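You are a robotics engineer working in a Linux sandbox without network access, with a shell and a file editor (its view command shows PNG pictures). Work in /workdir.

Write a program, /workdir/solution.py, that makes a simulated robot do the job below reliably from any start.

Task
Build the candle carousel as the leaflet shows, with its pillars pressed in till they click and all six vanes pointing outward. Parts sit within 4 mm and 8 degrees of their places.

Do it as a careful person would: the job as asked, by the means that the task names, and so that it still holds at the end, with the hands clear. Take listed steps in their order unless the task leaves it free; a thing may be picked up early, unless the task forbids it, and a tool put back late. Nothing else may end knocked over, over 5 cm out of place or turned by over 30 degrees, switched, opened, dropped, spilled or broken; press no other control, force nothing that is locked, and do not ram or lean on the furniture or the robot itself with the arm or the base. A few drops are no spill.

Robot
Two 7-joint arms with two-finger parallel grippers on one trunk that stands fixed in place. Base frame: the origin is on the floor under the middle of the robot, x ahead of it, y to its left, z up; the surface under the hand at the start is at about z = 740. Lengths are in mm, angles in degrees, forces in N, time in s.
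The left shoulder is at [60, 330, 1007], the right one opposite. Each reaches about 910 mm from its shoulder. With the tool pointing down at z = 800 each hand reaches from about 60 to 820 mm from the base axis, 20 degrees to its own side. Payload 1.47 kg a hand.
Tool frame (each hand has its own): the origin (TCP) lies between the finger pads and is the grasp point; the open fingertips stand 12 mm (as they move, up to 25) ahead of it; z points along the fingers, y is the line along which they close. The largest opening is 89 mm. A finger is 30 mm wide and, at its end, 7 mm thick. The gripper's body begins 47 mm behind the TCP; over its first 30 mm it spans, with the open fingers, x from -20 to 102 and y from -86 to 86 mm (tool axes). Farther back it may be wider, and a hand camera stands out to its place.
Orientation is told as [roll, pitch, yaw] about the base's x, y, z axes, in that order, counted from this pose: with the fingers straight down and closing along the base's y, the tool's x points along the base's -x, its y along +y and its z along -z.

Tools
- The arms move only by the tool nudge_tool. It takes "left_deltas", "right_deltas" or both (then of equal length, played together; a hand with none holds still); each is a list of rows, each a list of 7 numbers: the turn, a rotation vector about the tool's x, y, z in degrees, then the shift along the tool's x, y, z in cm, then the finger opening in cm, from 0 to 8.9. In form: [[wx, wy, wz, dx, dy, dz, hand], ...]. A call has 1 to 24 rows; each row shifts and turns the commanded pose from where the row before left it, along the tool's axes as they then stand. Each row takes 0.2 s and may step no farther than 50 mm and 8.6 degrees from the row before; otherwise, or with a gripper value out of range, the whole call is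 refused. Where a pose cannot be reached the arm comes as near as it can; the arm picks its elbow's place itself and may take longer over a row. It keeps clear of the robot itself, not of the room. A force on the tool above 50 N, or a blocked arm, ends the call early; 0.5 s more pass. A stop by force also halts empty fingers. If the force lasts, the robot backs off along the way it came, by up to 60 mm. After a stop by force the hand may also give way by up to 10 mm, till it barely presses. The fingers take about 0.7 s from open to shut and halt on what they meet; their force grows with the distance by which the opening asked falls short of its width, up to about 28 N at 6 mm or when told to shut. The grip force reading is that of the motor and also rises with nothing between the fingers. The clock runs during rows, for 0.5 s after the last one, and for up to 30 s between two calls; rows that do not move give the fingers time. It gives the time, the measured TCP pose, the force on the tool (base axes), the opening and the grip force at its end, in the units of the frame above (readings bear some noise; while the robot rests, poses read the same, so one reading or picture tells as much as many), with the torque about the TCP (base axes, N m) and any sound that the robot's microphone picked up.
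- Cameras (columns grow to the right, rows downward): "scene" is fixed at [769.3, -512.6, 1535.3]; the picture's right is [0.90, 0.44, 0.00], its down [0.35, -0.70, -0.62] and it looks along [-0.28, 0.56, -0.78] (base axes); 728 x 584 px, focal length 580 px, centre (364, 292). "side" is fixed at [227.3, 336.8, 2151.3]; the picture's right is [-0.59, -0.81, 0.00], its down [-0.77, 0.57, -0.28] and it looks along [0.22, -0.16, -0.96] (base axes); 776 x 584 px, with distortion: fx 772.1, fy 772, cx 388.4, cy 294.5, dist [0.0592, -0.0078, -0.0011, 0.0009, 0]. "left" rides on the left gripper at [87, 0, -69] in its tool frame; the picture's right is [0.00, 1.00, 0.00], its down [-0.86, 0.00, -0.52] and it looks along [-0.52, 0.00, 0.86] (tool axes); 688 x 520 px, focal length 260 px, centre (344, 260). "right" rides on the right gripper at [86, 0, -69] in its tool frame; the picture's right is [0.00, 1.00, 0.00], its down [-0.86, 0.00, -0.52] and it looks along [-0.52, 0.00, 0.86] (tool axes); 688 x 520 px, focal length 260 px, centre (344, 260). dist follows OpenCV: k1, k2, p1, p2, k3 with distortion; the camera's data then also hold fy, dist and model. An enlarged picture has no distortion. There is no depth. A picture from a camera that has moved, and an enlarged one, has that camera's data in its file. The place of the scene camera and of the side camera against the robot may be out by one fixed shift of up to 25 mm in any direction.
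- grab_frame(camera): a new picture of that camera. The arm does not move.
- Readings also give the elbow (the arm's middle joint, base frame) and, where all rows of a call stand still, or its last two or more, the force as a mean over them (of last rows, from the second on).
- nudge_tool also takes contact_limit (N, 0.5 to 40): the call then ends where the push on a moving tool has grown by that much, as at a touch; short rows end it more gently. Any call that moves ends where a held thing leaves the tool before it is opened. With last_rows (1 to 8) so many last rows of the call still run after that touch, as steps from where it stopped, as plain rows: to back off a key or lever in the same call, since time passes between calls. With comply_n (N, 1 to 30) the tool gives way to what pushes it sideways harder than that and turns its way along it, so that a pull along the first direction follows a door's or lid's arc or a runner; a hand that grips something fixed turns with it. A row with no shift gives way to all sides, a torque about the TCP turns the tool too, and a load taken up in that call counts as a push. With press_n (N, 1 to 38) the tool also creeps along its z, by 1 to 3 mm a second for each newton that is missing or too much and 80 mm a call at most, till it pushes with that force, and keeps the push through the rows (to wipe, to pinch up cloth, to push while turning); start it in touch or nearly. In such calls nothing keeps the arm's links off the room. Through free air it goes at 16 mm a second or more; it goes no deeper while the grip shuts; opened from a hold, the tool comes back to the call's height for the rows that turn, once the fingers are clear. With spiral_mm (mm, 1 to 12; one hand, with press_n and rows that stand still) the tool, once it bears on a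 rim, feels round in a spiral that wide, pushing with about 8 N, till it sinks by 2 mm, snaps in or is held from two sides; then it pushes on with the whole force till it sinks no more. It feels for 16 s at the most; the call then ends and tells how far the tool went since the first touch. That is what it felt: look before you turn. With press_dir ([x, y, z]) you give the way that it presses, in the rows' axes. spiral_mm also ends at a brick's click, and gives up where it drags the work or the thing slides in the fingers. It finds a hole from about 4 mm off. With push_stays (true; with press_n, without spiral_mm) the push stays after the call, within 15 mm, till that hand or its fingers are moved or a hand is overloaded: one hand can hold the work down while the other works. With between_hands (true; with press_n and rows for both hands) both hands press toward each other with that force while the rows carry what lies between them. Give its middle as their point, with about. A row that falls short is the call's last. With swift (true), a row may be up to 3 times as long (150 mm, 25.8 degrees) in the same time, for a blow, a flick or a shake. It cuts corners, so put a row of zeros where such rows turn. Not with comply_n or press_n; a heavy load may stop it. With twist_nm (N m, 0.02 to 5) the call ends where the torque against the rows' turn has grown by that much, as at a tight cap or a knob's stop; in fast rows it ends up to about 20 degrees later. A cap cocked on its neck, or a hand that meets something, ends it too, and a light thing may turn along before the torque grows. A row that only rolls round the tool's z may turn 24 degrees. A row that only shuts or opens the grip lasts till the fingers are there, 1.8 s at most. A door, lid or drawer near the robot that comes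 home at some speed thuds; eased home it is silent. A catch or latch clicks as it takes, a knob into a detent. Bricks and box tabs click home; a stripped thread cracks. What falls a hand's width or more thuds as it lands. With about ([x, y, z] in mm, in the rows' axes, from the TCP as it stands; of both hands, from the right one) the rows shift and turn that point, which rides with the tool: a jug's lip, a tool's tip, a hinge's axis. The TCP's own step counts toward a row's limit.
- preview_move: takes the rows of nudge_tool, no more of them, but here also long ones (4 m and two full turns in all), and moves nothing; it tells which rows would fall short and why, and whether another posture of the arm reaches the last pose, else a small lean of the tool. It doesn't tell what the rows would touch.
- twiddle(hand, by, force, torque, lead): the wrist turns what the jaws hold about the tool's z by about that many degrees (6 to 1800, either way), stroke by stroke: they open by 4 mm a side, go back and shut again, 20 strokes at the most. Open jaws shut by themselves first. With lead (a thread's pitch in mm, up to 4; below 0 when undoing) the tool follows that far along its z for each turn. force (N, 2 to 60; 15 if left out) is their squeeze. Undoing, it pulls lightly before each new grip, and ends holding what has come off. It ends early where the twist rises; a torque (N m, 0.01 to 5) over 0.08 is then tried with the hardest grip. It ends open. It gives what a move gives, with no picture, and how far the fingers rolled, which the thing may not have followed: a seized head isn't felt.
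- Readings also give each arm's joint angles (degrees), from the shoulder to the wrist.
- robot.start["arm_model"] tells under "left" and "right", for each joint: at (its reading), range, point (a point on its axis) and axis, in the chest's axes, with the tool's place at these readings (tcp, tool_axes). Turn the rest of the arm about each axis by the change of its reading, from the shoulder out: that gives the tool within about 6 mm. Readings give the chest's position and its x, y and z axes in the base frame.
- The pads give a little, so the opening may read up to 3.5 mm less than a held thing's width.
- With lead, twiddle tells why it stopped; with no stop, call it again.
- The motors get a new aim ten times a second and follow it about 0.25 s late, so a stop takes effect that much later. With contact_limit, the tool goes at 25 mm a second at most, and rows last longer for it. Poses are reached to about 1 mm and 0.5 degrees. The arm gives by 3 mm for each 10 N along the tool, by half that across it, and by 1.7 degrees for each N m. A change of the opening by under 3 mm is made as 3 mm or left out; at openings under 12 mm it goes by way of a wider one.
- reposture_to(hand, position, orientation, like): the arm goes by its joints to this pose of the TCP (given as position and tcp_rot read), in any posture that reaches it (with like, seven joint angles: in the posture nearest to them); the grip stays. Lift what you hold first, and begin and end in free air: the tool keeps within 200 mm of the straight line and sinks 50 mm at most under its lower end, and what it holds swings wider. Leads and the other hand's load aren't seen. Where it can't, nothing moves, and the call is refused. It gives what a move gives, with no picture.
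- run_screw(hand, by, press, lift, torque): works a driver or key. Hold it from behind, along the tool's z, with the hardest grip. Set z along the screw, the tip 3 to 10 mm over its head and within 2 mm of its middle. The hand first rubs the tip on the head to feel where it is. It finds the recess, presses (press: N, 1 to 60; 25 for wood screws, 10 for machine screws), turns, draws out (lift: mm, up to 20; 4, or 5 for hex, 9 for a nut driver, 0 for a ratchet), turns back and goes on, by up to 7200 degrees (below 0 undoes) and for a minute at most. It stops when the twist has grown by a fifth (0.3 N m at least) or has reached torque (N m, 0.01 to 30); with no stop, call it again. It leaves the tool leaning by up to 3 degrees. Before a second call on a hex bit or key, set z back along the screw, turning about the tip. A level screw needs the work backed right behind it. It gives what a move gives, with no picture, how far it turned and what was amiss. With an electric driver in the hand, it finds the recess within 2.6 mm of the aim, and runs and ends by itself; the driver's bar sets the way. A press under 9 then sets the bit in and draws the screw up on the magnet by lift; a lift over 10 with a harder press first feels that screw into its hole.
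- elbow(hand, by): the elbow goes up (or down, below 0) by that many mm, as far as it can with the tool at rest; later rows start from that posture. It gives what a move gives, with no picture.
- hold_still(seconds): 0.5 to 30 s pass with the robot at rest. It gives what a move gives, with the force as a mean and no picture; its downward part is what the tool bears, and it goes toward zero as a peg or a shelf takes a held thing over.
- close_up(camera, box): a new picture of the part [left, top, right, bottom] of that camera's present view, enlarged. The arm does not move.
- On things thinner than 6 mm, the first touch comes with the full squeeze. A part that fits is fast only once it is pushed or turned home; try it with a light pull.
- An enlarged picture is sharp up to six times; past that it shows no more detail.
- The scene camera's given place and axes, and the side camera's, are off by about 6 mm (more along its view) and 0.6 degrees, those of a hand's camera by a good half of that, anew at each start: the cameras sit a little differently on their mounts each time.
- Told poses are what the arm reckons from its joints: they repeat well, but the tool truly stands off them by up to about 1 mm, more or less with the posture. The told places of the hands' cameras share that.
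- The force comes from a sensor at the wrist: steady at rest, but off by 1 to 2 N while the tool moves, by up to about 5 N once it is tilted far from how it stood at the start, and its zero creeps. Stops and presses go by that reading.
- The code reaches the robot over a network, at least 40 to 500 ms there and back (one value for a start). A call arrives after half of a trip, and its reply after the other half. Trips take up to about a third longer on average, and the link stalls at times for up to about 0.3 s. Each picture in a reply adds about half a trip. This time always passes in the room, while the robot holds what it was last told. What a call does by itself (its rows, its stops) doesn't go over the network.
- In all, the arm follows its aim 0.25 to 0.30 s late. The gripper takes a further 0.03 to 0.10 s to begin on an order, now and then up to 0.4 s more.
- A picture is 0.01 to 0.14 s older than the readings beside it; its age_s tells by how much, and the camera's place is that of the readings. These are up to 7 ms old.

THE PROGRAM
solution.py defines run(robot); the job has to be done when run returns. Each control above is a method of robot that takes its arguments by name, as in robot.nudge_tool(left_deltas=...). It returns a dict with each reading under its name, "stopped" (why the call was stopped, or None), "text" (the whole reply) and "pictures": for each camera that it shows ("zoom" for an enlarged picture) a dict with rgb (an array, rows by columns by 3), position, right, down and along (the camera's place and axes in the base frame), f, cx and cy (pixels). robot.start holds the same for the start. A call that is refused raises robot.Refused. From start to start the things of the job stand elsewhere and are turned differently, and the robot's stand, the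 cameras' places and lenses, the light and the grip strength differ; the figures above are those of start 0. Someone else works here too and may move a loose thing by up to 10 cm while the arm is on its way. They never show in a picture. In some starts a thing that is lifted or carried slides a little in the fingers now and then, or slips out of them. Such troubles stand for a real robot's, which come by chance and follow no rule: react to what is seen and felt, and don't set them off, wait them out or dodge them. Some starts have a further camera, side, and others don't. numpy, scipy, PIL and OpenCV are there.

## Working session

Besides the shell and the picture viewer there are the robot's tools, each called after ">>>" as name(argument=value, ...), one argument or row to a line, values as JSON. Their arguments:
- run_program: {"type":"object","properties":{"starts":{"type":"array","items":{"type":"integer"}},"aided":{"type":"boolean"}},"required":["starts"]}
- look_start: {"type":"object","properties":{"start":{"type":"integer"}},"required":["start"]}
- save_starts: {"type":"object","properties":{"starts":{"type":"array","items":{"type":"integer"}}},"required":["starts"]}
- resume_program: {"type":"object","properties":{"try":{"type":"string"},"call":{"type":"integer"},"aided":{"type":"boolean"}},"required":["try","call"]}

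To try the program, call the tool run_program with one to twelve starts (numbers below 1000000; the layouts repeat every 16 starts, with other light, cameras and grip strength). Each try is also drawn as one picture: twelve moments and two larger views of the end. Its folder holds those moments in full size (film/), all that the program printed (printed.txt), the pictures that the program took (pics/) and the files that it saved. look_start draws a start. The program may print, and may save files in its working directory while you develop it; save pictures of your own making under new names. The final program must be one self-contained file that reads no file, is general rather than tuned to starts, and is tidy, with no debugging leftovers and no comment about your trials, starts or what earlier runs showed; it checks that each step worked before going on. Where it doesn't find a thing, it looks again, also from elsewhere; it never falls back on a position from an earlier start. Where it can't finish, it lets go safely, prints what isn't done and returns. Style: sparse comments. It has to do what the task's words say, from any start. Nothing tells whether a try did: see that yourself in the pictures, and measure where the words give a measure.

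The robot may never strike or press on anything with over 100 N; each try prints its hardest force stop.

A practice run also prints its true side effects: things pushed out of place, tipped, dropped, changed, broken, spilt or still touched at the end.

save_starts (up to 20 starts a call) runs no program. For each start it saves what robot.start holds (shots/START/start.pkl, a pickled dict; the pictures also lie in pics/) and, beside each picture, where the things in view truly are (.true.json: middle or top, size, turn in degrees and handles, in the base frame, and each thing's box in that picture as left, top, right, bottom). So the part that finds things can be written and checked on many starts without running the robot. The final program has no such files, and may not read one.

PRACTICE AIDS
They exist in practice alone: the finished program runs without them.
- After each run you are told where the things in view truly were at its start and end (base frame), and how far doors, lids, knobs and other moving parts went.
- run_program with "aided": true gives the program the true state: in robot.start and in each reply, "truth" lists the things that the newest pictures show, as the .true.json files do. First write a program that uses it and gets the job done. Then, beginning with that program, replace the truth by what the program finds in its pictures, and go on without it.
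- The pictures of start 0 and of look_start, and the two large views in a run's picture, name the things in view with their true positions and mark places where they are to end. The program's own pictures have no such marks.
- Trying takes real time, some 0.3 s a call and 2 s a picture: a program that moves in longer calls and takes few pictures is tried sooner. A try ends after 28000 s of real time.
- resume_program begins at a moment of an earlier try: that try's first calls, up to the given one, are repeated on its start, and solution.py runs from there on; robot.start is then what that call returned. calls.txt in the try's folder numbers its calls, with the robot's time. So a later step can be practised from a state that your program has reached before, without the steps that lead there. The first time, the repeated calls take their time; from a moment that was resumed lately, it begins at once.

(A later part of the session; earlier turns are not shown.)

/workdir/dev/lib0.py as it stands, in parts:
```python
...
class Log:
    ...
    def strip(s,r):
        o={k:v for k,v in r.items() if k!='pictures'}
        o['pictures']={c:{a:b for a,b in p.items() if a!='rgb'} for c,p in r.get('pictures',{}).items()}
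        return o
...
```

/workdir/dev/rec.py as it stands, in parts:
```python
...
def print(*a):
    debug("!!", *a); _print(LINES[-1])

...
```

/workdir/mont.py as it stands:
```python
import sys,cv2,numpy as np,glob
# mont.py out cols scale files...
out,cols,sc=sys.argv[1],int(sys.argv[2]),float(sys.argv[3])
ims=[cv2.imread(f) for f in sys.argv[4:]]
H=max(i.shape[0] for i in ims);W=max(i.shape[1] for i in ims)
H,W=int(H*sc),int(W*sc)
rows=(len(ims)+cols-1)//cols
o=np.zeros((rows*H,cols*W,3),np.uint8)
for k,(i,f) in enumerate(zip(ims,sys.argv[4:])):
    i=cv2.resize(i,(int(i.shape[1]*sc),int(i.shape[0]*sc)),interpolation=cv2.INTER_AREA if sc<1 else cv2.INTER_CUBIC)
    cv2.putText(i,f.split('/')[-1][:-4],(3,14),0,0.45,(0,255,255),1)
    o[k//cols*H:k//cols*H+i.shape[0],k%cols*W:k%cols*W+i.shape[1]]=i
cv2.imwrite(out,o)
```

>>> run_program(
  starts=[60,62,63,65,67,68],
)

```text
start 60: the program ran to its end; ended at 1640 s after 729 calls; force stops 0; side effects: none; picture: runs/034_start60/film.png
truly, at the start (base frame, mm): carousel base middle [572.0, 119.0, 758.0], turned -103.0 degrees; green turntable middle [616.0, 350.0, 823.0], turned -88.0 degrees; red toadstool middle [490.0, 584.0, 750.0], turned 160.0 degrees; red toadstool middle [384.0, 615.0, 763.0], turned 41.0 degrees; red toadstool middle [378.0, 419.0, 763.0], turned 123.0 degrees; carousel top plate middle [590.0, 493.0, 777.0], turned -88.0 degrees; red fan hub middle [498.0, 355.0, 774.0], turned -88.0 degrees; fan vane middle [384.0, -157.0, 763.0], turned -81.0 degrees; fan vane middle [402.0, -270.0, 763.0], turned -81.0 degrees; fan vane middle [519.0, -51.0, 752.0], turned -15.0 degrees; fan vane middle [471.0, -260.0, 763.0], turned -81.0 degrees; fan vane middle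 [522.0, -135.0, 763.0], turned -81.0 degrees; fan vane middle [604.0, -347.0, 752.0], turned 158.0 degrees; thin red candle middle [473.0, 526.0, 779.0], turned -88.0 degrees; thin red candle middle [476.0, 468.0, 779.0], turned -88.0 degrees; thin red candle middle [416.0, 356.0, 779.0], turned -88.0 degrees
truly, at the end (base frame, mm): carousel base middle [572.0, 120.0, 758.0], turned -103.0 degrees; green turntable middle [572.0, 120.0, 827.0], turned -83.0 degrees; red toadstool middle [555.0, 142.0, 787.0], turned 1.0 degrees; red toadstool middle [561.0, 94.0, 787.0], turned -94.0 degrees; red toadstool middle [600.0, 123.0, 787.0], turned 99.0 degrees; carousel top plate middle [573.0, 120.0, 876.0], turned -103.0 degrees; red fan hub middle [572.0, 119.0, 913.0], turned 169.0 degrees; fan vane middle [551.0, 180.0, 912.0], turned 109.0 degrees; fan vane middle [530.0, 71.0, 912.0], turned -131.0 degrees; fan vane middle [614.0, 168.0, 912.0], turned 49.0 degrees; fan vane middle [509.0, 131.0, 912.0], turned 169.0 degrees; fan vane middle [593.0, 59.0, 912.0], turned -71.0 degrees; fan vane middle [635.0, 107.0, 912.0], turned -11.0 degrees; thin red candle middle [552.0, 34.0, 797.0], turned 104.0 degrees; thin red candle middle [658.0, 99.0, 797.0], turned -7.0 degrees; thin red candle middle [486.0, 140.0, 797.0], turned 101.0 degrees
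Setback: the toadstool has to be grasped in another way
Setback: the toadstool is no longer where it was
Setback: the toadstool has to be grasped in another way
The carousel is built.

start 62: the program ran to its end; ended at 1630 s after 802 calls; force stops 1, the hardest at 82 N; side effects: none; picture: runs/034_start62/film.png
truly, at the start (base frame, mm): carousel base middle [570.0, 144.0, 758.0], turned -81.0 degrees; green turntable middle [632.0, 366.0, 823.0], turned -93.0 degrees; red toadstool middle [402.0, 482.0, 763.0], turned 179.0 degrees; red toadstool middle [413.0, 679.0, 750.0], turned -162.0 degrees; red toadstool middle [508.0, 619.0, 763.0], turned -11.0 degrees; carousel top plate middle [618.0, 510.0, 777.0], turned -93.0 degrees; red fan hub middle [515.0, 381.0, 774.0], turned -93.0 degrees; fan vane middle [375.0, -105.0, 752.0], turned 57.0 degrees; fan vane middle [405.0, -210.0, 763.0], turned -102.0 degrees; fan vane middle [497.0, -112.0, 763.0], turned -102.0 degrees; fan vane middle [474.0, -224.0, 763.0], turned -102.0 degrees; fan vane middle [566.0, -126.0, 763.0], turned -102.0 degrees; fan vane middle [542.0, -239.0, 763.0], turned -102.0 degrees; thin red candle middle [505.0, 554.0, 779.0], turned -93.0 degrees; thin red candle middle [502.0, 496.0, 779.0], turned -93.0 degrees; thin red candle middle [434.0, 389.0, 779.0], turned -93.0 degrees
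truly, at the end (base frame, mm): carousel base middle [571.0, 144.0, 758.0], turned -81.0 degrees; green turntable middle [571.0, 144.0, 827.0], turned 91.0 degrees; red toadstool middle [584.0, 168.0, 787.0], turned -34.0 degrees; red toadstool middle [543.0, 143.0, 787.0], turned -84.0 degrees; red toadstool middle [585.0, 120.0, 787.0], turned 135.0 degrees; carousel top plate middle [570.0, 145.0, 876.0], turned -171.0 degrees; red fan hub middle [571.0, 144.0, 913.0], turned 0.0 degrees; fan vane middle [506.0, 143.0, 912.0], turned -180.0 degrees; fan vane middle [538.0, 199.0, 912.0], turned 121.0 degrees; fan vane middle [603.0, 88.0, 912.0], turned -59.0 degrees; fan vane middle [539.0, 88.0, 912.0], turned -120.0 degrees; fan vane middle [635.0, 144.0, 912.0], turned 0.0 degrees; fan vane middle [602.0, 200.0, 912.0], turned 60.0 degrees; thin red candle middle [558.0, 231.0, 797.0], turned 91.0 degrees; thin red candle middle [584.0, 57.0, 797.0], turned 117.0 degrees; thin red candle middle [484.0, 131.0, 797.0], turned 10.0 degrees
Setback: the fingers did not shut well on the toadstool
Setback: the toadstool is no longer where it was
Setback: the vane was not made out in the hand
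Setback: the vane was not made out in the hand
Setback: the vane was not made out in the hand
Setback: the vane is to be grasped afresh
Setback: the vane is no longer where it was
The carousel is built.

start 63: the program ran to its end; ended at 1442 s after 648 calls; force stops 0; side effects: none; picture: runs/034_start63/film.png
truly, at the start (base frame, mm): carousel base middle [646.0, 200.0, 758.0], turned -86.0 degrees; green turntable middle [737.0, 398.0, 823.0], turned -91.0 degrees; red toadstool middle [547.0, 585.0, 772.0], turned -91.0 degrees; red toadstool middle [472.0, 500.0, 763.0], turned 138.0 degrees; red toadstool middle [471.0, 376.0, 763.0], turned 124.0 degrees; carousel top plate middle [721.0, 542.0, 777.0], turned -91.0 degrees; red fan hub middle [620.0, 411.0, 774.0], turned -91.0 degrees; fan vane middle [534.0, -27.0, 763.0], turned -99.0 degrees; fan vane middle [515.0, -140.0, 763.0], turned -99.0 degrees; fan vane middle [603.0, -38.0, 763.0], turned -99.0 degrees; fan vane middle [584.0, -152.0, 763.0], turned -99.0 degrees; fan vane middle [672.0, -50.0, 763.0], turned -99.0 degrees; fan vane middle [653.0, -163.0, 763.0], turned -99.0 degrees; thin red candle middle [607.0, 583.0, 779.0], turned -91.0 degrees; thin red candle middle [605.0, 525.0, 779.0], turned -91.0 degrees; thin red candle middle [538.0, 417.0, 779.0], turned -91.0 degrees
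truly, at the end (base frame, mm): carousel base middle [647.0, 200.0, 758.0], turned -86.0 degrees; green turntable middle [647.0, 200.0, 827.0], turned -113.0 degrees; red toadstool middle [643.0, 228.0, 787.0], turned 27.0 degrees; red toadstool middle [672.0, 189.0, 787.0], turned -8.0 degrees; red toadstool middle [625.0, 183.0, 787.0], turned 78.0 degrees; carousel top plate middle [646.0, 199.0, 876.0], turned -86.0 degrees; red fan hub middle [647.0, 200.0, 913.0], turned -57.0 degrees; fan vane middle [583.0, 196.0, 912.0], turned -177.0 degrees; fan vane middle [676.0, 257.0, 912.0], turned 63.0 degrees; fan vane middle [682.0, 146.0, 912.0], turned -57.0 degrees; fan vane middle [611.0, 253.0, 912.0], turned 123.0 degrees; fan vane middle [711.0, 204.0, 912.0], turned 3.0 degrees; fan vane middle [618.0, 142.0, 912.0], turned -117.0 degrees; thin red candle middle [641.0, 288.0, 797.0], turned -46.0 degrees; thin red candle middle [653.0, 112.0, 797.0], turned 36.0 degrees; thin red candle middle [735.0, 206.0, 797.0], turned 153.0 degrees
The carousel is built.

start 65: the program ran to its end; ended at 1511 s after 650 calls; force stops 0; side effects: none; picture: runs/034_start65/film.png
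truly, at the start (base frame, mm): carousel base middle [512.0, 113.0, 758.0], turned -90.0 degrees; green turntable middle [561.0, 307.0, 823.0], turned -100.0 degrees; red toadstool middle [352.0, 555.0, 750.0], turned 78.0 degrees; red toadstool middle [307.0, 487.0, 763.0], turned -14.0 degrees; red toadstool middle [316.0, 420.0, 763.0], turned 135.0 degrees; carousel top plate middle [566.0, 452.0, 777.0], turned -100.0 degrees; red fan hub middle [447.0, 337.0, 774.0], turned -100.0 degrees; fan vane middle [330.0, -90.0, 755.0], turned -68.0 degrees; fan vane middle [366.0, -257.0, 755.0], turned -45.0 degrees; fan vane middle [443.0, -116.0, 763.0], turned -81.0 degrees; fan vane middle [461.0, -229.0, 763.0], turned -81.0 degrees; fan vane middle [540.0, -326.0, 751.0], turned 12.0 degrees; fan vane middle [531.0, -218.0, 763.0], turned -81.0 degrees; thin red candle middle [460.0, 510.0, 779.0], turned -100.0 degrees; thin red candle middle [449.0, 452.0, 779.0], turned -100.0 degrees; thin red candle middle [367.0, 355.0, 779.0], turned -100.0 degrees
truly, at the end (base frame, mm): carousel base middle [512.0, 113.0, 758.0], turned -90.0 degrees; green turntable middle [512.0, 114.0, 827.0], turned -59.0 degrees; red toadstool middle [536.0, 128.0, 787.0], turned 107.0 degrees; red toadstool middle [488.0, 127.0, 787.0], turned 121.0 degrees; red toadstool middle [513.0, 86.0, 787.0], turned 37.0 degrees; carousel top plate middle [512.0, 113.0, 876.0], turned -90.0 degrees; red fan hub middle [512.0, 113.0, 913.0], turned -162.0 degrees; fan vane middle [525.0, 176.0, 912.0], turned 78.0 degrees; fan vane middle [560.0, 70.0, 912.0], turned -42.0 degrees; fan vane middle [451.0, 93.0, 912.0], turned -162.0 degrees; fan vane middle [464.0, 156.0, 912.0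], turned 138.0 degrees; fan vane middle [499.0, 50.0, 912.0], turned -102.0 degrees; fan vane middle [573.0, 133.0, 912.0], turned 18.0 degrees; thin red candle middle [513.0, 25.0, 797.0], turned 127.0 degrees; thin red candle middle [425.0, 113.0, 797.0], turned 110.0 degrees; thin red candle middle [600.0, 114.0, 797.0], turned -108.0 degrees
The carousel is built.

start 67: the program ran to its end; ended at 1475 s after 708 calls; force stops 0; side effects: none; picture: runs/034_start67/film.png
truly, at the start (base frame, mm): carousel base middle [591.0, 58.0, 758.0], turned -132.0 degrees; green turntable middle [735.0, 295.0, 823.0], turned -93.0 degrees; red toadstool middle [551.0, 488.0, 772.0], turned -93.0 degrees; red toadstool middle [470.0, 483.0, 763.0], turned 14.0 degrees; red toadstool middle [492.0, 388.0, 750.0], turned 89.0 degrees; carousel top plate middle [723.0, 440.0, 777.0], turned -93.0 degrees; red fan hub middle [618.0, 312.0, 774.0], turned -93.0 degrees; fan vane middle [484.0, -186.0, 755.0], turned 22.0 degrees; fan vane middle [524.0, -302.0, 763.0], turned -87.0 degrees; fan vane middle [587.0, -183.0, 763.0], turned -87.0 degrees; fan vane middle [593.0, -298.0, 763.0], turned -87.0 degrees; fan vane middle [657.0, -179.0, 763.0], turned -87.0 degrees; fan vane middle [753.0, -379.0, 755.0], turned 24.0 degrees; thin red candle middle [611.0, 484.0, 779.0], turned -93.0 degrees; thin red candle middle [607.0, 426.0, 779.0], turned -93.0 degrees; thin red candle middle [537.0, 320.0, 779.0], turned -93.0 degrees
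truly, at the end (base frame, mm): carousel base middle [591.0, 58.0, 758.0], turned -132.0 degrees; green turntable middle [591.0, 58.0, 827.0], turned -116.0 degrees; red toadstool middle [616.0, 46.0, 787.0], turned -91.0 degrees; red toadstool middle [567.0, 43.0, 787.0], turned 123.0 degrees; red toadstool middle [589.0, 86.0, 787.0], turned 126.0 degrees; carousel top plate middle [591.0, 58.0, 876.0], turned -42.0 degrees; red fan hub middle [591.0, 58.0, 913.0], turned 31.0 degrees; fan vane middle [534.0, 89.0, 912.0], turned 151.0 degrees; fan vane middle [647.0, 27.0, 912.0], turned -29.0 degrees; fan vane middle [589.0, 122.0, 912.0], turned 91.0 degrees; fan vane middle [646.0, 91.0, 912.0], turned 31.0 degrees; fan vane middle [535.0, 25.0, 912.0], turned -149.0 degrees; fan vane middle [592.0, -6.0, 912.0], turned -89.0 degrees; thin red candle middle [650.0, 124.0, 797.0], turned -125.0 degrees; thin red candle middle [532.0, -7.0, 797.0], turned 170.0 degrees; thin red candle middle [656.0, 0.0, 797.0], turned 176.0 degrees
Setback: the top plate slipped out of the fingers
Setback: the hub slipped out of the fingers
The carousel is built.

start 68: the program ran to its end; ended at 1638 s after 737 calls; force stops 0; side effects: none; picture: runs/034_start68/film.png
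truly, at the start (base frame, mm): carousel base middle [639.0, -51.0, 758.0], turned -94.0 degrees; green turntable middle [717.0, 153.0, 823.0], turned -98.0 degrees; red toadstool middle [553.0, 418.0, 750.0], turned 2.0 degrees; red toadstool middle [541.0, 302.0, 772.0], turned -98.0 degrees; red toadstool middle [533.0, 245.0, 772.0], turned -98.0 degrees; carousel top plate middle [717.0, 299.0, 777.0], turned -98.0 degrees; red fan hub middle [609.0, 146.0, 774.0], turned 3.0 degrees; fan vane middle [519.0, -207.0, 755.0], turned -29.0 degrees; fan vane middle [605.0, -460.0, 755.0], turned 48.0 degrees; fan vane middle [598.0, -256.0, 763.0], turned -96.0 degrees; fan vane middle [587.0, -370.0, 763.0], turned -96.0 degrees; fan vane middle [668.0, -262.0, 763.0], turned -96.0 degrees; fan vane middle [657.0, -377.0, 763.0], turned -96.0 degrees; thin red candle middle [608.0, 352.0, 779.0], turned -98.0 degrees; thin red candle middle [600.0, 294.0, 779.0], turned -98.0 degrees; thin red candle middle [522.0, 194.0, 779.0], turned -98.0 degrees
truly, at the end (base frame, mm): carousel base middle [639.0, -51.0, 758.0], turned -94.0 degrees; green turntable middle [638.0, -51.0, 827.0], turned -108.0 degrees; red toadstool middle [633.0, -24.0, 787.0], turned -103.0 degrees; red toadstool middle [665.0, -60.0, 787.0], turned -6.0 degrees; red toadstool middle [618.0, -70.0, 787.0], turned -168.0 degrees; carousel top plate middle [638.0, -51.0, 876.0], turned -94.0 degrees; red fan hub middle [638.0, -51.0, 913.0], turned 117.0 degrees; fan vane middle [667.0, -108.0, 912.0], turned -63.0 degrees; fan vane middle [702.0, -55.0, 912.0], turned -3.0 degrees; fan vane middle [673.0, 3.0, 912.0], turned 57.0 degrees; fan vane middle [574.0, -47.0, 912.0], turned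 177.0 degrees; fan vane middle [609.0, 6.0, 912.0], turned 117.0 degrees; fan vane middle [603.0, -105.0, 912.0], turned -123.0 degrees; thin red candle middle [551.0, -45.0, 797.0], turned 68.0 degrees; thin red candle middle [645.0, 36.0, 797.0], turned 55.0 degrees; thin red candle middle [727.0, -57.0, 797.0], turned -156.0 degrees
Setback: the toadstool has to be grasped in another way
Setback: a vane is not in its place
The carousel is built.
```

```bash
cd /workdir
grep -n -i "stop\|force" runs/034_start62/calls.txt | head; sed -n 1,5p runs/034_start62/calls.txt; awk '{$1="";$2="";$3="";print}' runs/034_start62/calls.txt | sort | uniq -c; python3 - <<'E'
import cv2,numpy as np,glob
f=sorted(glob.glob(f'runs/034_start62/pics/*.png'),key=lambda f:int(f.split('/')[-1].split('_')[0]))
print(len(f))
for name,ff in (('a',f[26:56]),('b',f[-54:-24])):
    ims=[]
    for g in ff:
        im=cv2.resize(cv2.imread(g),(258,195),interpolation=cv2.INTER_AREA); cv2.putText(im,g.split('/')[-1][:3],(5,16),0,.55,(0,255,255),2); ims.append(im)
    cv2.imwrite(f'v/{name}.png',np.vstack([np.hstack(ims[i:i+6]) for i in range(0,30,6)]))
E
```

```text
1 1.1 s elbow
2 1.3 s preview_move
3 2.7 s nudge_tool
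4 3.5 s nudge_tool
5 4.6 s hold_still
    128    close_up
     29    elbow
      4    grab_frame
    157    hold_still
    363    nudge_tool
    121    preview_move
136
```

View /workdir/v/a.png

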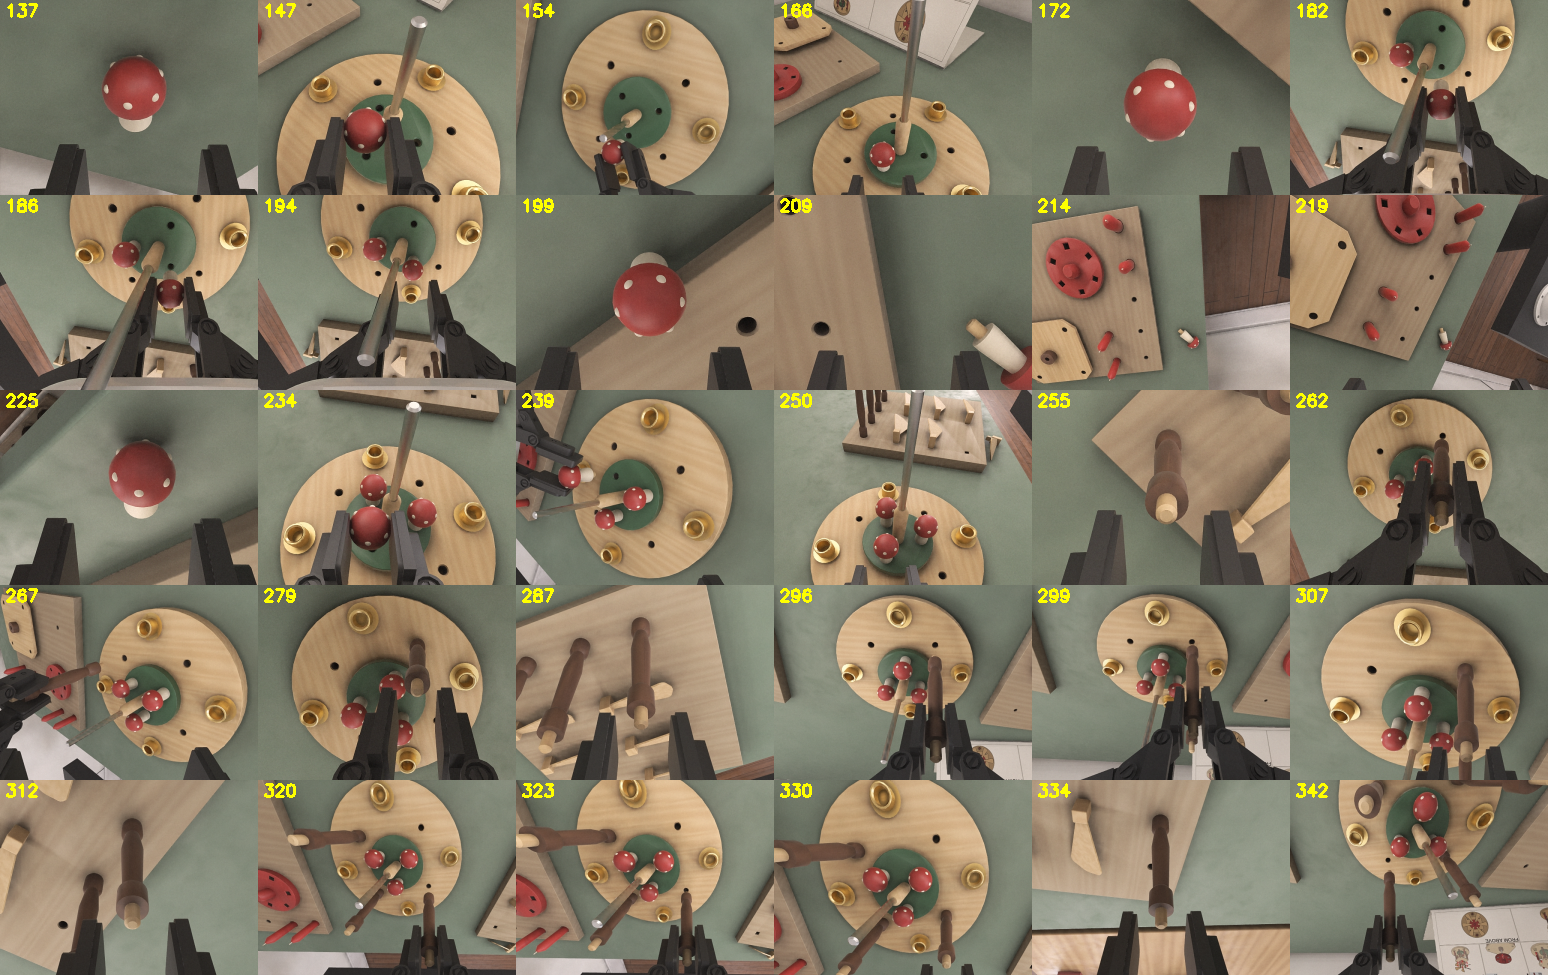

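View /workdir/v/b.png

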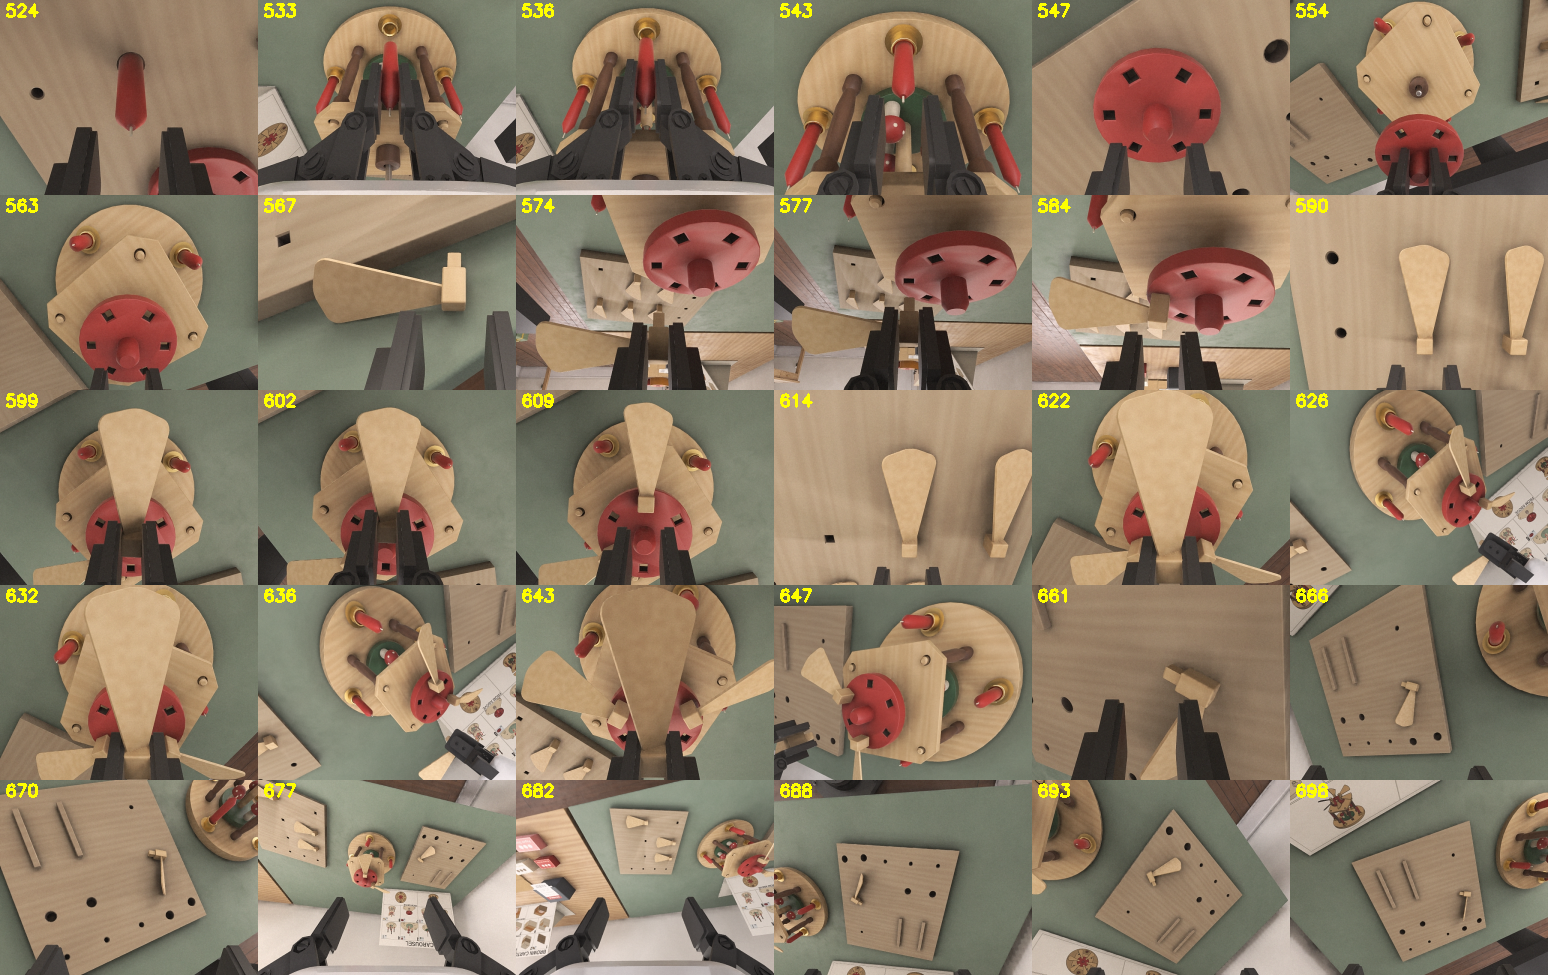

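```bash
cd /workdir && cat > dev/callmap.py <<'E'
import sys,glob
d='/workdir/runs/'+sys.argv[1]; f=sorted(int(g.split('/')[-1].split('_')[0]) for g in glob.glob(d+'/pics/*.png')); f=[i for i in f if i]
L=[l.strip() for l in open(d+'/calls.txt')]; it=iter(f); on=False
for l in L:
    p=next(it) if 'close_up' in l or 'grab' in l else None
    if p==int(sys.argv[2]): on=True
    if on: print(l,p or '',end=' | ')
    if p==int(sys.argv[3]): break
print()
E
python3 dev/callmap.py 034_start62 199 209; python3 dev/callmap.py 034_start62 614 661; cat > solution.py <<'E'
def run(robot):
    print({k: v for k, v in robot.start.items() if k.startswith("left") or k in ("stopped", "heard", "clock")})
    raise SystemExit
E
```

```text
168 313.6 s close_up 199 | 169 317.6 s nudge_tool  | 170 318.8 s nudge_tool  | 171 320.0 s nudge_tool  | 172 321.7 s nudge_tool  | 173 324.5 s preview_move  | 174 330.0 s nudge_tool  | 175 332.4 s nudge_tool  | 176 333.5 s hold_still  | 177 333.6 s close_up 209 | 
561 1121.1 s close_up 614 | 562 1125.2 s nudge_tool  | 563 1126.2 s nudge_tool  | 564 1128.2 s nudge_tool  | 565 1128.8 s preview_move  | 566 1132.3 s nudge_tool  | 567 1133.4 s hold_still  | 568 1133.5 s close_up 622 | 569 1135.4 s preview_move  | 570 1140.0 s nudge_tool  | 571 1141.1 s hold_still  | 572 1141.2 s close_up 626 | 573 1142.4 s preview_move  | 574 1146.2 s nudge_tool  | 575 1157.6 s preview_move  | 576 1158.8 s nudge_tool  | 577 1159.9 s hold_still  | 578 1160.0 s close_up 632 | 579 1162.1 s preview_move  | 580 1166.3 s nudge_tool  | 581 1167.4 s hold_still  | 582 1167.5 s close_up 636 | 583 1168.7 s preview_move  | 584 1173.3 s nudge_tool  | 585 1184.7 s preview_move  | 586 1190.2 s nudge_tool  | 587 1191.2 s hold_still  | 588 1191.3 s close_up 643 | 589 1193.5 s preview_move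  | 590 1198.4 s nudge_tool  | 591 1199.5 s hold_still  | 592 1199.6 s close_up 647 | 593 1200.9 s preview_move  | 594 1205.7 s nudge_tool  | 595 1215.8 s preview_move  | 596 1221.2 s nudge_tool  | 597 1226.2 s nudge_tool  | 598 1231.5 s nudge_tool  | 599 1232.6 s nudge_tool  | 600 1234.4 s nudge_tool  | 601 1239.5 s preview_move  | 602 1245.0 s nudge_tool  | 603 1246.8 s nudge_tool  | 604 1247.8 s hold_still  | 605 1248.0 s close_up 661 | 
```

```bash
cd /workdir && cat > dev/probe.py <<'E'
def run(robot):
    print({k: v for k, v in robot.start.items() if k.startswith(("left", "right")) and "elbow" not in k and "joint" not in k or k in ("stopped", "heard", "clock")})
E
cp dev/probe.py solution.py
```

```text
(no output)
```

>>> resume_program(
  try="034_start62",
  call=169,
)

```text
start 62: the program ran to its end; ended at 318 s after 0 calls; force stops 0; side effects: none; picture: runs/035_start62/film.png
truly, at the start (base frame, mm): carousel base middle [570.0, 144.0, 758.0], turned -81.0 degrees; green turntable middle [632.0, 366.0, 823.0], turned -93.0 degrees; red toadstool middle [402.0, 482.0, 763.0], turned 179.0 degrees; red toadstool middle [413.0, 679.0, 750.0], turned -162.0 degrees; red toadstool middle [508.0, 619.0, 763.0], turned -11.0 degrees; carousel top plate middle [618.0, 510.0, 777.0], turned -93.0 degrees; red fan hub middle [515.0, 381.0, 774.0], turned -93.0 degrees; fan vane middle [375.0, -105.0, 752.0], turned 57.0 degrees; fan vane middle [405.0, -210.0, 763.0], turned -102.0 degrees; fan vane middle [497.0, -112.0, 763.0], turned -102.0 degrees; fan vane middle [474.0, -224.0, 763.0], turned -102.0 degrees; fan vane middle [566.0, -126.0, 763.0], turned -102.0 degrees; fan vane middle [542.0, -239.0, 763.0], turned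 -102.0 degrees; thin red candle middle [505.0, 554.0, 779.0], turned -93.0 degrees; thin red candle middle [502.0, 496.0, 779.0], turned -93.0 degrees; thin red candle middle [434.0, 389.0, 779.0], turned -93.0 degrees
truly, at the end (base frame, mm): carousel base middle [570.0, 144.0, 758.0], turned -81.0 degrees; green turntable middle [568.0, 142.0, 827.0], turned 91.0 degrees; red toadstool middle [357.0, 531.0, 750.0], turned -147.0 degrees; red toadstool middle [541.0, 142.0, 786.0], turned -85.0 degrees; red toadstool middle [584.0, 119.0, 787.0], turned 134.0 degrees; carousel top plate middle [618.0, 510.0, 777.0], turned -93.0 degrees; red fan hub middle [515.0, 381.0, 774.0], turned -93.0 degrees; fan vane middle [375.0, -105.0, 752.0], turned 57.0 degrees; fan vane middle [405.0, -210.0, 763.0], turned -102.0 degrees; fan vane middle [497.0, -112.0, 763.0], turned -102.0 degrees; fan vane middle [474.0, -224.0, 763.0], turned -102.0 degrees; fan vane middle [566.0, -126.0, 763.0], turned -102.0 degrees; fan vane middle [542.0, -239.0, 763.0], turned -102.0 degrees; thin red candle middle [505.0, 554.0, 779.0], turned -93.0 degrees; thin red candle middle [502.0, 496.0, 779.0], turned -93.0 degrees; thin red candle middle [434.0, 389.0, 779.0], turned -93.0 degrees
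{'stopped': None, 'clock': 317.6, 'left_position': [405.0, 478.2, 793.0], 'left_tcp_rot': [0.9, 6.8, -40.6], 'left_force': [-0.1, -0.2, 0.0], 'left_wrist_torque': [0.02, 0.0, 0.0], 'left_grip_width': 33.1, 'left_grip_force': 0.0, 'right_position': [359.0, -599.2, 1110.2], 'right_tcp_rot': [8.0, 1.7, -100.0], 'right_force': [0.2, -0.4, 0.5], 'right_wrist_torque': [0.07, 0.04, 0.01], 'right_grip_width': 88.8, 'right_grip_force': 0.1}
```

>>> resume_program(
  try="034_start62",
  call=170,
)

```text
start 62: the program ran to its end; ended at 319 s after 0 calls; force stops 0; side effects: none; picture: runs/036_start62/film.png
truly, at the start (base frame, mm): carousel base middle [570.0, 144.0, 758.0], turned -81.0 degrees; green turntable middle [632.0, 366.0, 823.0], turned -93.0 degrees; red toadstool middle [402.0, 482.0, 763.0], turned 179.0 degrees; red toadstool middle [413.0, 679.0, 750.0], turned -162.0 degrees; red toadstool middle [508.0, 619.0, 763.0], turned -11.0 degrees; carousel top plate middle [618.0, 510.0, 777.0], turned -93.0 degrees; red fan hub middle [515.0, 381.0, 774.0], turned -93.0 degrees; fan vane middle [375.0, -105.0, 752.0], turned 57.0 degrees; fan vane middle [405.0, -210.0, 763.0], turned -102.0 degrees; fan vane middle [497.0, -112.0, 763.0], turned -102.0 degrees; fan vane middle [474.0, -224.0, 763.0], turned -102.0 degrees; fan vane middle [566.0, -126.0, 763.0], turned -102.0 degrees; fan vane middle [542.0, -239.0, 763.0], turned -102.0 degrees; thin red candle middle [505.0, 554.0, 779.0], turned -93.0 degrees; thin red candle middle [502.0, 496.0, 779.0], turned -93.0 degrees; thin red candle middle [434.0, 389.0, 779.0], turned -93.0 degrees
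truly, at the end (base frame, mm): carousel base middle [570.0, 144.0, 758.0], turned -81.0 degrees; green turntable middle [568.0, 142.0, 827.0], turned 91.0 degrees; red toadstool middle [357.0, 531.0, 750.0], turned -147.0 degrees; red toadstool middle [541.0, 142.0, 786.0], turned -85.0 degrees; red toadstool middle [584.0, 119.0, 787.0], turned 134.0 degrees; carousel top plate middle [618.0, 510.0, 777.0], turned -93.0 degrees; red fan hub middle [515.0, 381.0, 774.0], turned -93.0 degrees; fan vane middle [375.0, -105.0, 752.0], turned 57.0 degrees; fan vane middle [405.0, -210.0, 763.0], turned -102.0 degrees; fan vane middle [497.0, -112.0, 763.0], turned -102.0 degrees; fan vane middle [474.0, -224.0, 763.0], turned -102.0 degrees; fan vane middle [566.0, -126.0, 763.0], turned -102.0 degrees; fan vane middle [542.0, -239.0, 763.0], turned -102.0 degrees; thin red candle middle [505.0, 554.0, 779.0], turned -93.0 degrees; thin red candle middle [502.0, 496.0, 779.0], turned -93.0 degrees; thin red candle middle [434.0, 389.0, 779.0], turned -93.0 degrees
{'stopped': None, 'clock': 318.8, 'left_position': [405.1, 478.1, 793.0], 'left_tcp_rot': [0.9, 6.8, -40.6], 'left_force': [0.0, -0.3, -0.1], 'left_mean force': [-0.05, -0.19, -0.06], 'left_wrist_torque': [0.03, 0.0, 0.0], 'left_grip_width': 0.0, 'left_grip_force': 20.5, 'right_position': [359.1, -599.0, 1110.3], 'right_tcp_rot': [8.0, 1.7, -100.0], 'right_force': [0.4, -0.6, 0.3], 'right_mean force': [0.31, -0.55, 0.35], 'right_wrist_torque': [0.09, 0.07, 0.01], 'right_grip_width': 88.8, 'right_grip_force': 0.0}
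```

```bash
cd /workdir && cp keep/final_034.py solution.py
```

```text
(no output)
```

```bash
cd /workdir && cp dev/probe.py solution.py
```

```text
(no output)
```

>>> resume_program(
  try="034_start62",
  call=599,
)

```text
start 62: the program ran to its end; ended at 1233 s after 0 calls; force stops 1, the hardest at 82 N; side effects: pyramid vane3 is still touched; picture: runs/037_start62/film.png
truly, at the start (base frame, mm): carousel base middle [570.0, 144.0, 758.0], turned -81.0 degrees; green turntable middle [632.0, 366.0, 823.0], turned -93.0 degrees; red toadstool middle [402.0, 482.0, 763.0], turned 179.0 degrees; red toadstool middle [413.0, 679.0, 750.0], turned -162.0 degrees; red toadstool middle [508.0, 619.0, 763.0], turned -11.0 degrees; carousel top plate middle [618.0, 510.0, 777.0], turned -93.0 degrees; red fan hub middle [515.0, 381.0, 774.0], turned -93.0 degrees; fan vane middle [375.0, -105.0, 752.0], turned 57.0 degrees; fan vane middle [405.0, -210.0, 763.0], turned -102.0 degrees; fan vane middle [497.0, -112.0, 763.0], turned -102.0 degrees; fan vane middle [474.0, -224.0, 763.0], turned -102.0 degrees; fan vane middle [566.0, -126.0, 763.0], turned -102.0 degrees; fan vane middle [542.0, -239.0, 763.0], turned -102.0 degrees; thin red candle middle [505.0, 554.0, 779.0], turned -93.0 degrees; thin red candle middle [502.0, 496.0, 779.0], turned -93.0 degrees; thin red candle middle [434.0, 389.0, 779.0], turned -93.0 degrees
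truly, at the end (base frame, mm): carousel base middle [571.0, 144.0, 758.0], turned -81.0 degrees; green turntable middle [571.0, 144.0, 827.0], turned 91.0 degrees; red toadstool middle [584.0, 168.0, 787.0], turned -34.0 degrees; red toadstool middle [542.0, 143.0, 787.0], turned -84.0 degrees; red toadstool middle [585.0, 120.0, 787.0], turned 135.0 degrees; carousel top plate middle [571.0, 143.0, 876.0], turned -171.0 degrees; red fan hub middle [570.0, 145.0, 913.0], turned 1.0 degrees; fan vane middle [506.0, 144.0, 912.0], turned -179.0 degrees; fan vane middle [401.0, -210.0, 763.0], turned -102.0 degrees; fan vane middle [494.0, -113.0, 763.0], turned -102.0 degrees; fan vane middle [509.0, 393.0, 765.0], turned 152.0 degrees; fan vane middle [562.0, -127.0, 763.0], turned -102.0 degrees; fan vane middle [602.0, 201.0, 909.0], turned 61.0 degrees; thin red candle middle [558.0, 231.0, 797.0], turned 91.0 degrees; thin red candle middle [584.0, 57.0, 797.0], turned 117.0 degrees; thin red candle middle [484.0, 131.0, 797.0], turned 10.0 degrees
{'stopped': None, 'clock': 1232.6, 'left_position': [532.3, 365.0, 800.3], 'left_tcp_rot': [33.7, -15.3, -24.4], 'left_force': [0.5, -0.2, -0.1], 'left_mean force': [0.42, -0.26, -0.11], 'left_wrist_torque': [0.04, 0.06, 0.03], 'left_grip_width': 16.1, 'left_grip_force': 0.0, 'right_position': [358.0, -599.2, 1107.5], 'right_tcp_rot': [8.1, 1.6, -100.0], 'right_force': [-0.2, -0.7, -0.4], 'right_mean force': [-0.03, -0.99, -0.54], 'right_wrist_torque': [0.12, -0.03, 0.0], 'right_grip_width': 88.0, 'right_grip_force': 0.0}
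```

```bash
cd /workdir && cp keep/final_034.py solution.py
```

```text
(no output)
```

```bash
cd /workdir && cp dev/probe.py solution.py; python3 dev/callmap.py 034_start62 563 614
```

```text
511 1012.7 s close_up 563 | 512 1022.5 s preview_move  | 513 1026.9 s nudge_tool  | 514 1028.0 s hold_still  | 515 1028.1 s close_up 567 | 516 1032.3 s nudge_tool  | 517 1033.3 s nudge_tool  | 518 1035.4 s nudge_tool  | 519 1035.8 s preview_move  | 520 1042.0 s nudge_tool  | 521 1043.1 s hold_still  | 522 1043.2 s close_up 574 | 523 1046.8 s nudge_tool  | 524 1047.9 s hold_still  | 525 1048.0 s close_up 577 | 526 1051.1 s nudge_tool  | 527 1052.2 s hold_still  | 528 1056.7 s nudge_tool  | 529 1057.7 s nudge_tool  | 530 1059.8 s nudge_tool  | 531 1060.8 s hold_still  | 532 1061.0 s close_up 584 | 533 1067.4 s preview_move  | 534 1073.0 s nudge_tool  | 535 1074.2 s nudge_tool  | 536 1075.3 s hold_still  | 537 1075.4 s close_up 590 | 538 1079.5 s nudge_tool  | 539 1080.5 s nudge_tool  | 540 1082.5 s nudge_tool  | 541 1083.8 s elbow  | 542 1084.2 s preview_move  | 543 1089.7 s nudge_tool  | 544 1090.7 s nudge_tool  | 545 1091.7 s hold_still  | 546 1091.8 s close_up 599 | 547 1095.1 s nudge_tool  | 548 1096.1 s hold_still  | 549 1096.2 s close_up 602 | 550 1099.0 s nudge_tool  | 551 1100.1 s hold_still  | 552 1104.7 s nudge_tool  | 553 1105.7 s nudge_tool  | 554 1107.5 s nudge_tool  | 555 1108.6 s hold_still  | 556 1108.7 s close_up 609 | 557 1114.3 s elbow  | 558 1114.6 s preview_move  | 559 1120.0 s nudge_tool  | 560 1121.0 s hold_still  | 561 1121.1 s close_up 614 | 
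```

>>> resume_program(
  try="034_start62",
  call=563,
)

```text
start 62: the program ran to its end; ended at 1126 s after 0 calls; force stops 1, the hardest at 82 N; side effects: pyramid vane3 is still touched; picture: runs/038_start62/film.png
truly, at the start (base frame, mm): carousel base middle [570.0, 144.0, 758.0], turned -81.0 degrees; green turntable middle [632.0, 366.0, 823.0], turned -93.0 degrees; red toadstool middle [402.0, 482.0, 763.0], turned 179.0 degrees; red toadstool middle [413.0, 679.0, 750.0], turned -162.0 degrees; red toadstool middle [508.0, 619.0, 763.0], turned -11.0 degrees; carousel top plate middle [618.0, 510.0, 777.0], turned -93.0 degrees; red fan hub middle [515.0, 381.0, 774.0], turned -93.0 degrees; fan vane middle [375.0, -105.0, 752.0], turned 57.0 degrees; fan vane middle [405.0, -210.0, 763.0], turned -102.0 degrees; fan vane middle [497.0, -112.0, 763.0], turned -102.0 degrees; fan vane middle [474.0, -224.0, 763.0], turned -102.0 degrees; fan vane middle [566.0, -126.0, 763.0], turned -102.0 degrees; fan vane middle [542.0, -239.0, 763.0], turned -102.0 degrees; thin red candle middle [505.0, 554.0, 779.0], turned -93.0 degrees; thin red candle middle [502.0, 496.0, 779.0], turned -93.0 degrees; thin red candle middle [434.0, 389.0, 779.0], turned -93.0 degrees
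truly, at the end (base frame, mm): carousel base middle [571.0, 144.0, 758.0], turned -81.0 degrees; green turntable middle [571.0, 144.0, 827.0], turned 91.0 degrees; red toadstool middle [584.0, 168.0, 787.0], turned -34.0 degrees; red toadstool middle [542.0, 143.0, 787.0], turned -84.0 degrees; red toadstool middle [585.0, 120.0, 787.0], turned 135.0 degrees; carousel top plate middle [571.0, 143.0, 876.0], turned -171.0 degrees; red fan hub middle [570.0, 145.0, 913.0], turned 1.0 degrees; fan vane middle [506.0, 144.0, 912.0], turned -179.0 degrees; fan vane middle [401.0, -210.0, 763.0], turned -102.0 degrees; fan vane middle [494.0, -113.0, 763.0], turned -102.0 degrees; fan vane middle [475.0, -229.0, 769.0], turned -101.0 degrees; fan vane middle [562.0, -127.0, 763.0], turned -102.0 degrees; fan vane middle [602.0, 201.0, 909.0], turned 61.0 degrees; thin red candle middle [558.0, 231.0, 797.0], turned 91.0 degrees; thin red candle middle [584.0, 57.0, 797.0], turned 117.0 degrees; thin red candle middle [484.0, 131.0, 797.0], turned 10.0 degrees
{'stopped': 'stopped in row 1 (left hand): the force on the tool passed its limit at 82 N (the readings are from after the stop); the commanded pose is now the measured one', 'clock': 1126.2, 'left_position': [482.0, -194.4, 801.2], 'left_tcp_rot': [0.1, 0.2, 78.4], 'left_force': [0.5, -0.5, 3.3], 'left_mean force': [-1.54, 3.0, 10.49], 'left_wrist_torque': [-0.07, 0.02, 0.0], 'left_grip_width': 12.4, 'left_grip_force': 0.0, 'right_position': [357.0, -599.5, 1109.5], 'right_tcp_rot': [8.0, 1.4, -100.2], 'right_force': [-0.2, -0.4, -0.3], 'right_mean force': [-0.18, -0.56, -0.52], 'right_wrist_torque': [0.04, -0.03, 0.01], 'right_grip_width': 88.0, 'right_grip_force': 0.0}
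```

```bash
cd /workdir && cp keep/final_034.py solution.py
```

```text
(no output)
```

```bash
cd /workdir && cat > solution.py <<'E'
def run(robot):
    print({k: v for k, v in robot.start.items() if k.startswith("left") and "elbow" not in k or k in ("stopped", "heard", "clock")})
    robot.close_up(camera="left", box=[194, 120, 494, 480])
    r = robot.grab_frame(camera="left")
    print([t for t in r.get("truth", []) if "vane" in str(t)])
E
```

```text
(no output)
```

>>> resume_program(
  try="034_start62",
  call=562,
)

```text
start 62: the program ran to its end; ended at 1125 s after 2 calls; force stops 0; side effects: none; picture: runs/039_start62/film.png
truly, at the start (base frame, mm): carousel base middle [570.0, 144.0, 758.0], turned -81.0 degrees; green turntable middle [632.0, 366.0, 823.0], turned -93.0 degrees; red toadstool middle [402.0, 482.0, 763.0], turned 179.0 degrees; red toadstool middle [413.0, 679.0, 750.0], turned -162.0 degrees; red toadstool middle [508.0, 619.0, 763.0], turned -11.0 degrees; carousel top plate middle [618.0, 510.0, 777.0], turned -93.0 degrees; red fan hub middle [515.0, 381.0, 774.0], turned -93.0 degrees; fan vane middle [375.0, -105.0, 752.0], turned 57.0 degrees; fan vane middle [405.0, -210.0, 763.0], turned -102.0 degrees; fan vane middle [497.0, -112.0, 763.0], turned -102.0 degrees; fan vane middle [474.0, -224.0, 763.0], turned -102.0 degrees; fan vane middle [566.0, -126.0, 763.0], turned -102.0 degrees; fan vane middle [542.0, -239.0, 763.0], turned -102.0 degrees; thin red candle middle [505.0, 554.0, 779.0], turned -93.0 degrees; thin red candle middle [502.0, 496.0, 779.0], turned -93.0 degrees; thin red candle middle [434.0, 389.0, 779.0], turned -93.0 degrees
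truly, at the end (base frame, mm): carousel base middle [571.0, 144.0, 758.0], turned -81.0 degrees; green turntable middle [571.0, 144.0, 827.0], turned 91.0 degrees; red toadstool middle [584.0, 168.0, 787.0], turned -34.0 degrees; red toadstool middle [542.0, 143.0, 787.0], turned -84.0 degrees; red toadstool middle [585.0, 120.0, 787.0], turned 135.0 degrees; carousel top plate middle [571.0, 143.0, 876.0], turned -171.0 degrees; red fan hub middle [570.0, 145.0, 913.0], turned 1.0 degrees; fan vane middle [506.0, 144.0, 912.0], turned -179.0 degrees; fan vane middle [405.0, -210.0, 763.0], turned -102.0 degrees; fan vane middle [497.0, -112.0, 763.0], turned -102.0 degrees; fan vane middle [473.0, -224.0, 763.0], turned -102.0 degrees; fan vane middle [565.0, -126.0, 763.0], turned -102.0 degrees; fan vane middle [602.0, 201.0, 909.0], turned 61.0 degrees; thin red candle middle [558.0, 231.0, 797.0], turned 91.0 degrees; thin red candle middle [584.0, 57.0, 797.0], turned 117.0 degrees; thin red candle middle [484.0, 131.0, 797.0], turned 10.0 degrees
{'stopped': None, 'clock': 1125.2, 'left_position': [480.0, -191.2, 791.7], 'left_tcp_rot': [0.7, -0.5, 78.4], 'left_force': [0.3, -0.2, 0.2], 'left_wrist_torque': [0.03, 0.05, 0.0], 'left_grip_width': 21.1, 'left_grip_force': 0.0, 'left_joint angles': [49.2, 51.8, 3.1, 68.8, -2.7, 60.3, -49.2], "left joints allow a turn about the tool's z of": [140.0, -250.0]}
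[]
```

```bash
cd /workdir && cp keep/final_034.py solution.py; ls runs/039_start62/pics; python3 mont.py v/a.png 3 0.75 runs/034_start62/pics/614_zoom.png $(ls runs/039_start62/pics/*zoom.png | tail -1) runs/034_start62/pics/622_zoom.png
```

```text
620_zoom.json
620_zoom.png
621_left.json
621_left.png
```

View /workdir/v/a.png

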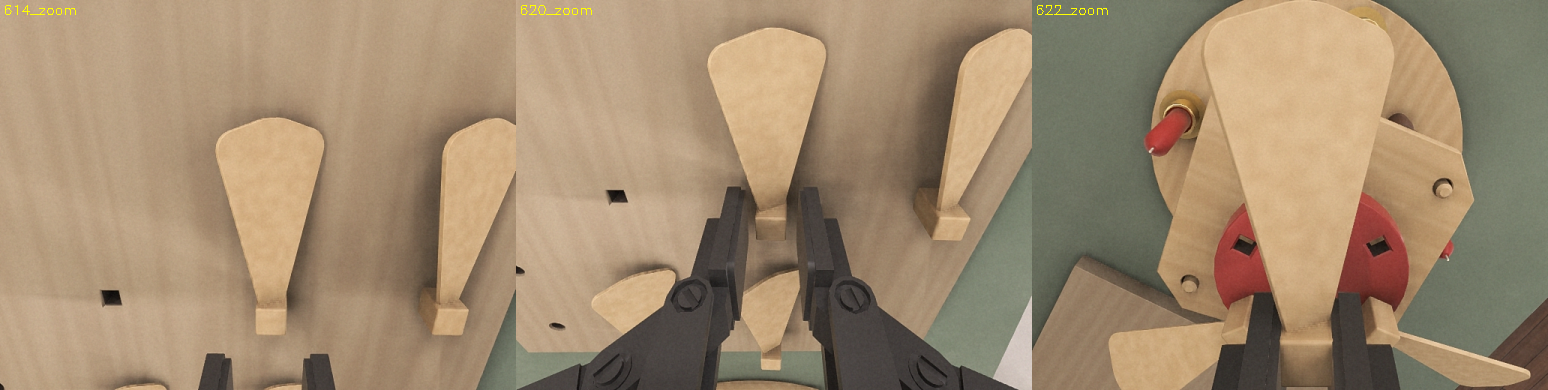

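```bash
cd /workdir && cat > solution.py <<'E'
def show(r):
    print(r["clock"], r["stopped"], r["left_position"], r["left_force"], r["left_grip_width"], r["left_grip_force"], r.get("heard"))
def run(robot):
    show(robot.nudge_tool(left_deltas=[[0, 0, 0, 0, 0, 0, 0]]))
    robot.close_up(camera="left", box=[194, 120, 494, 480])
E
```

```text
(no output)
```

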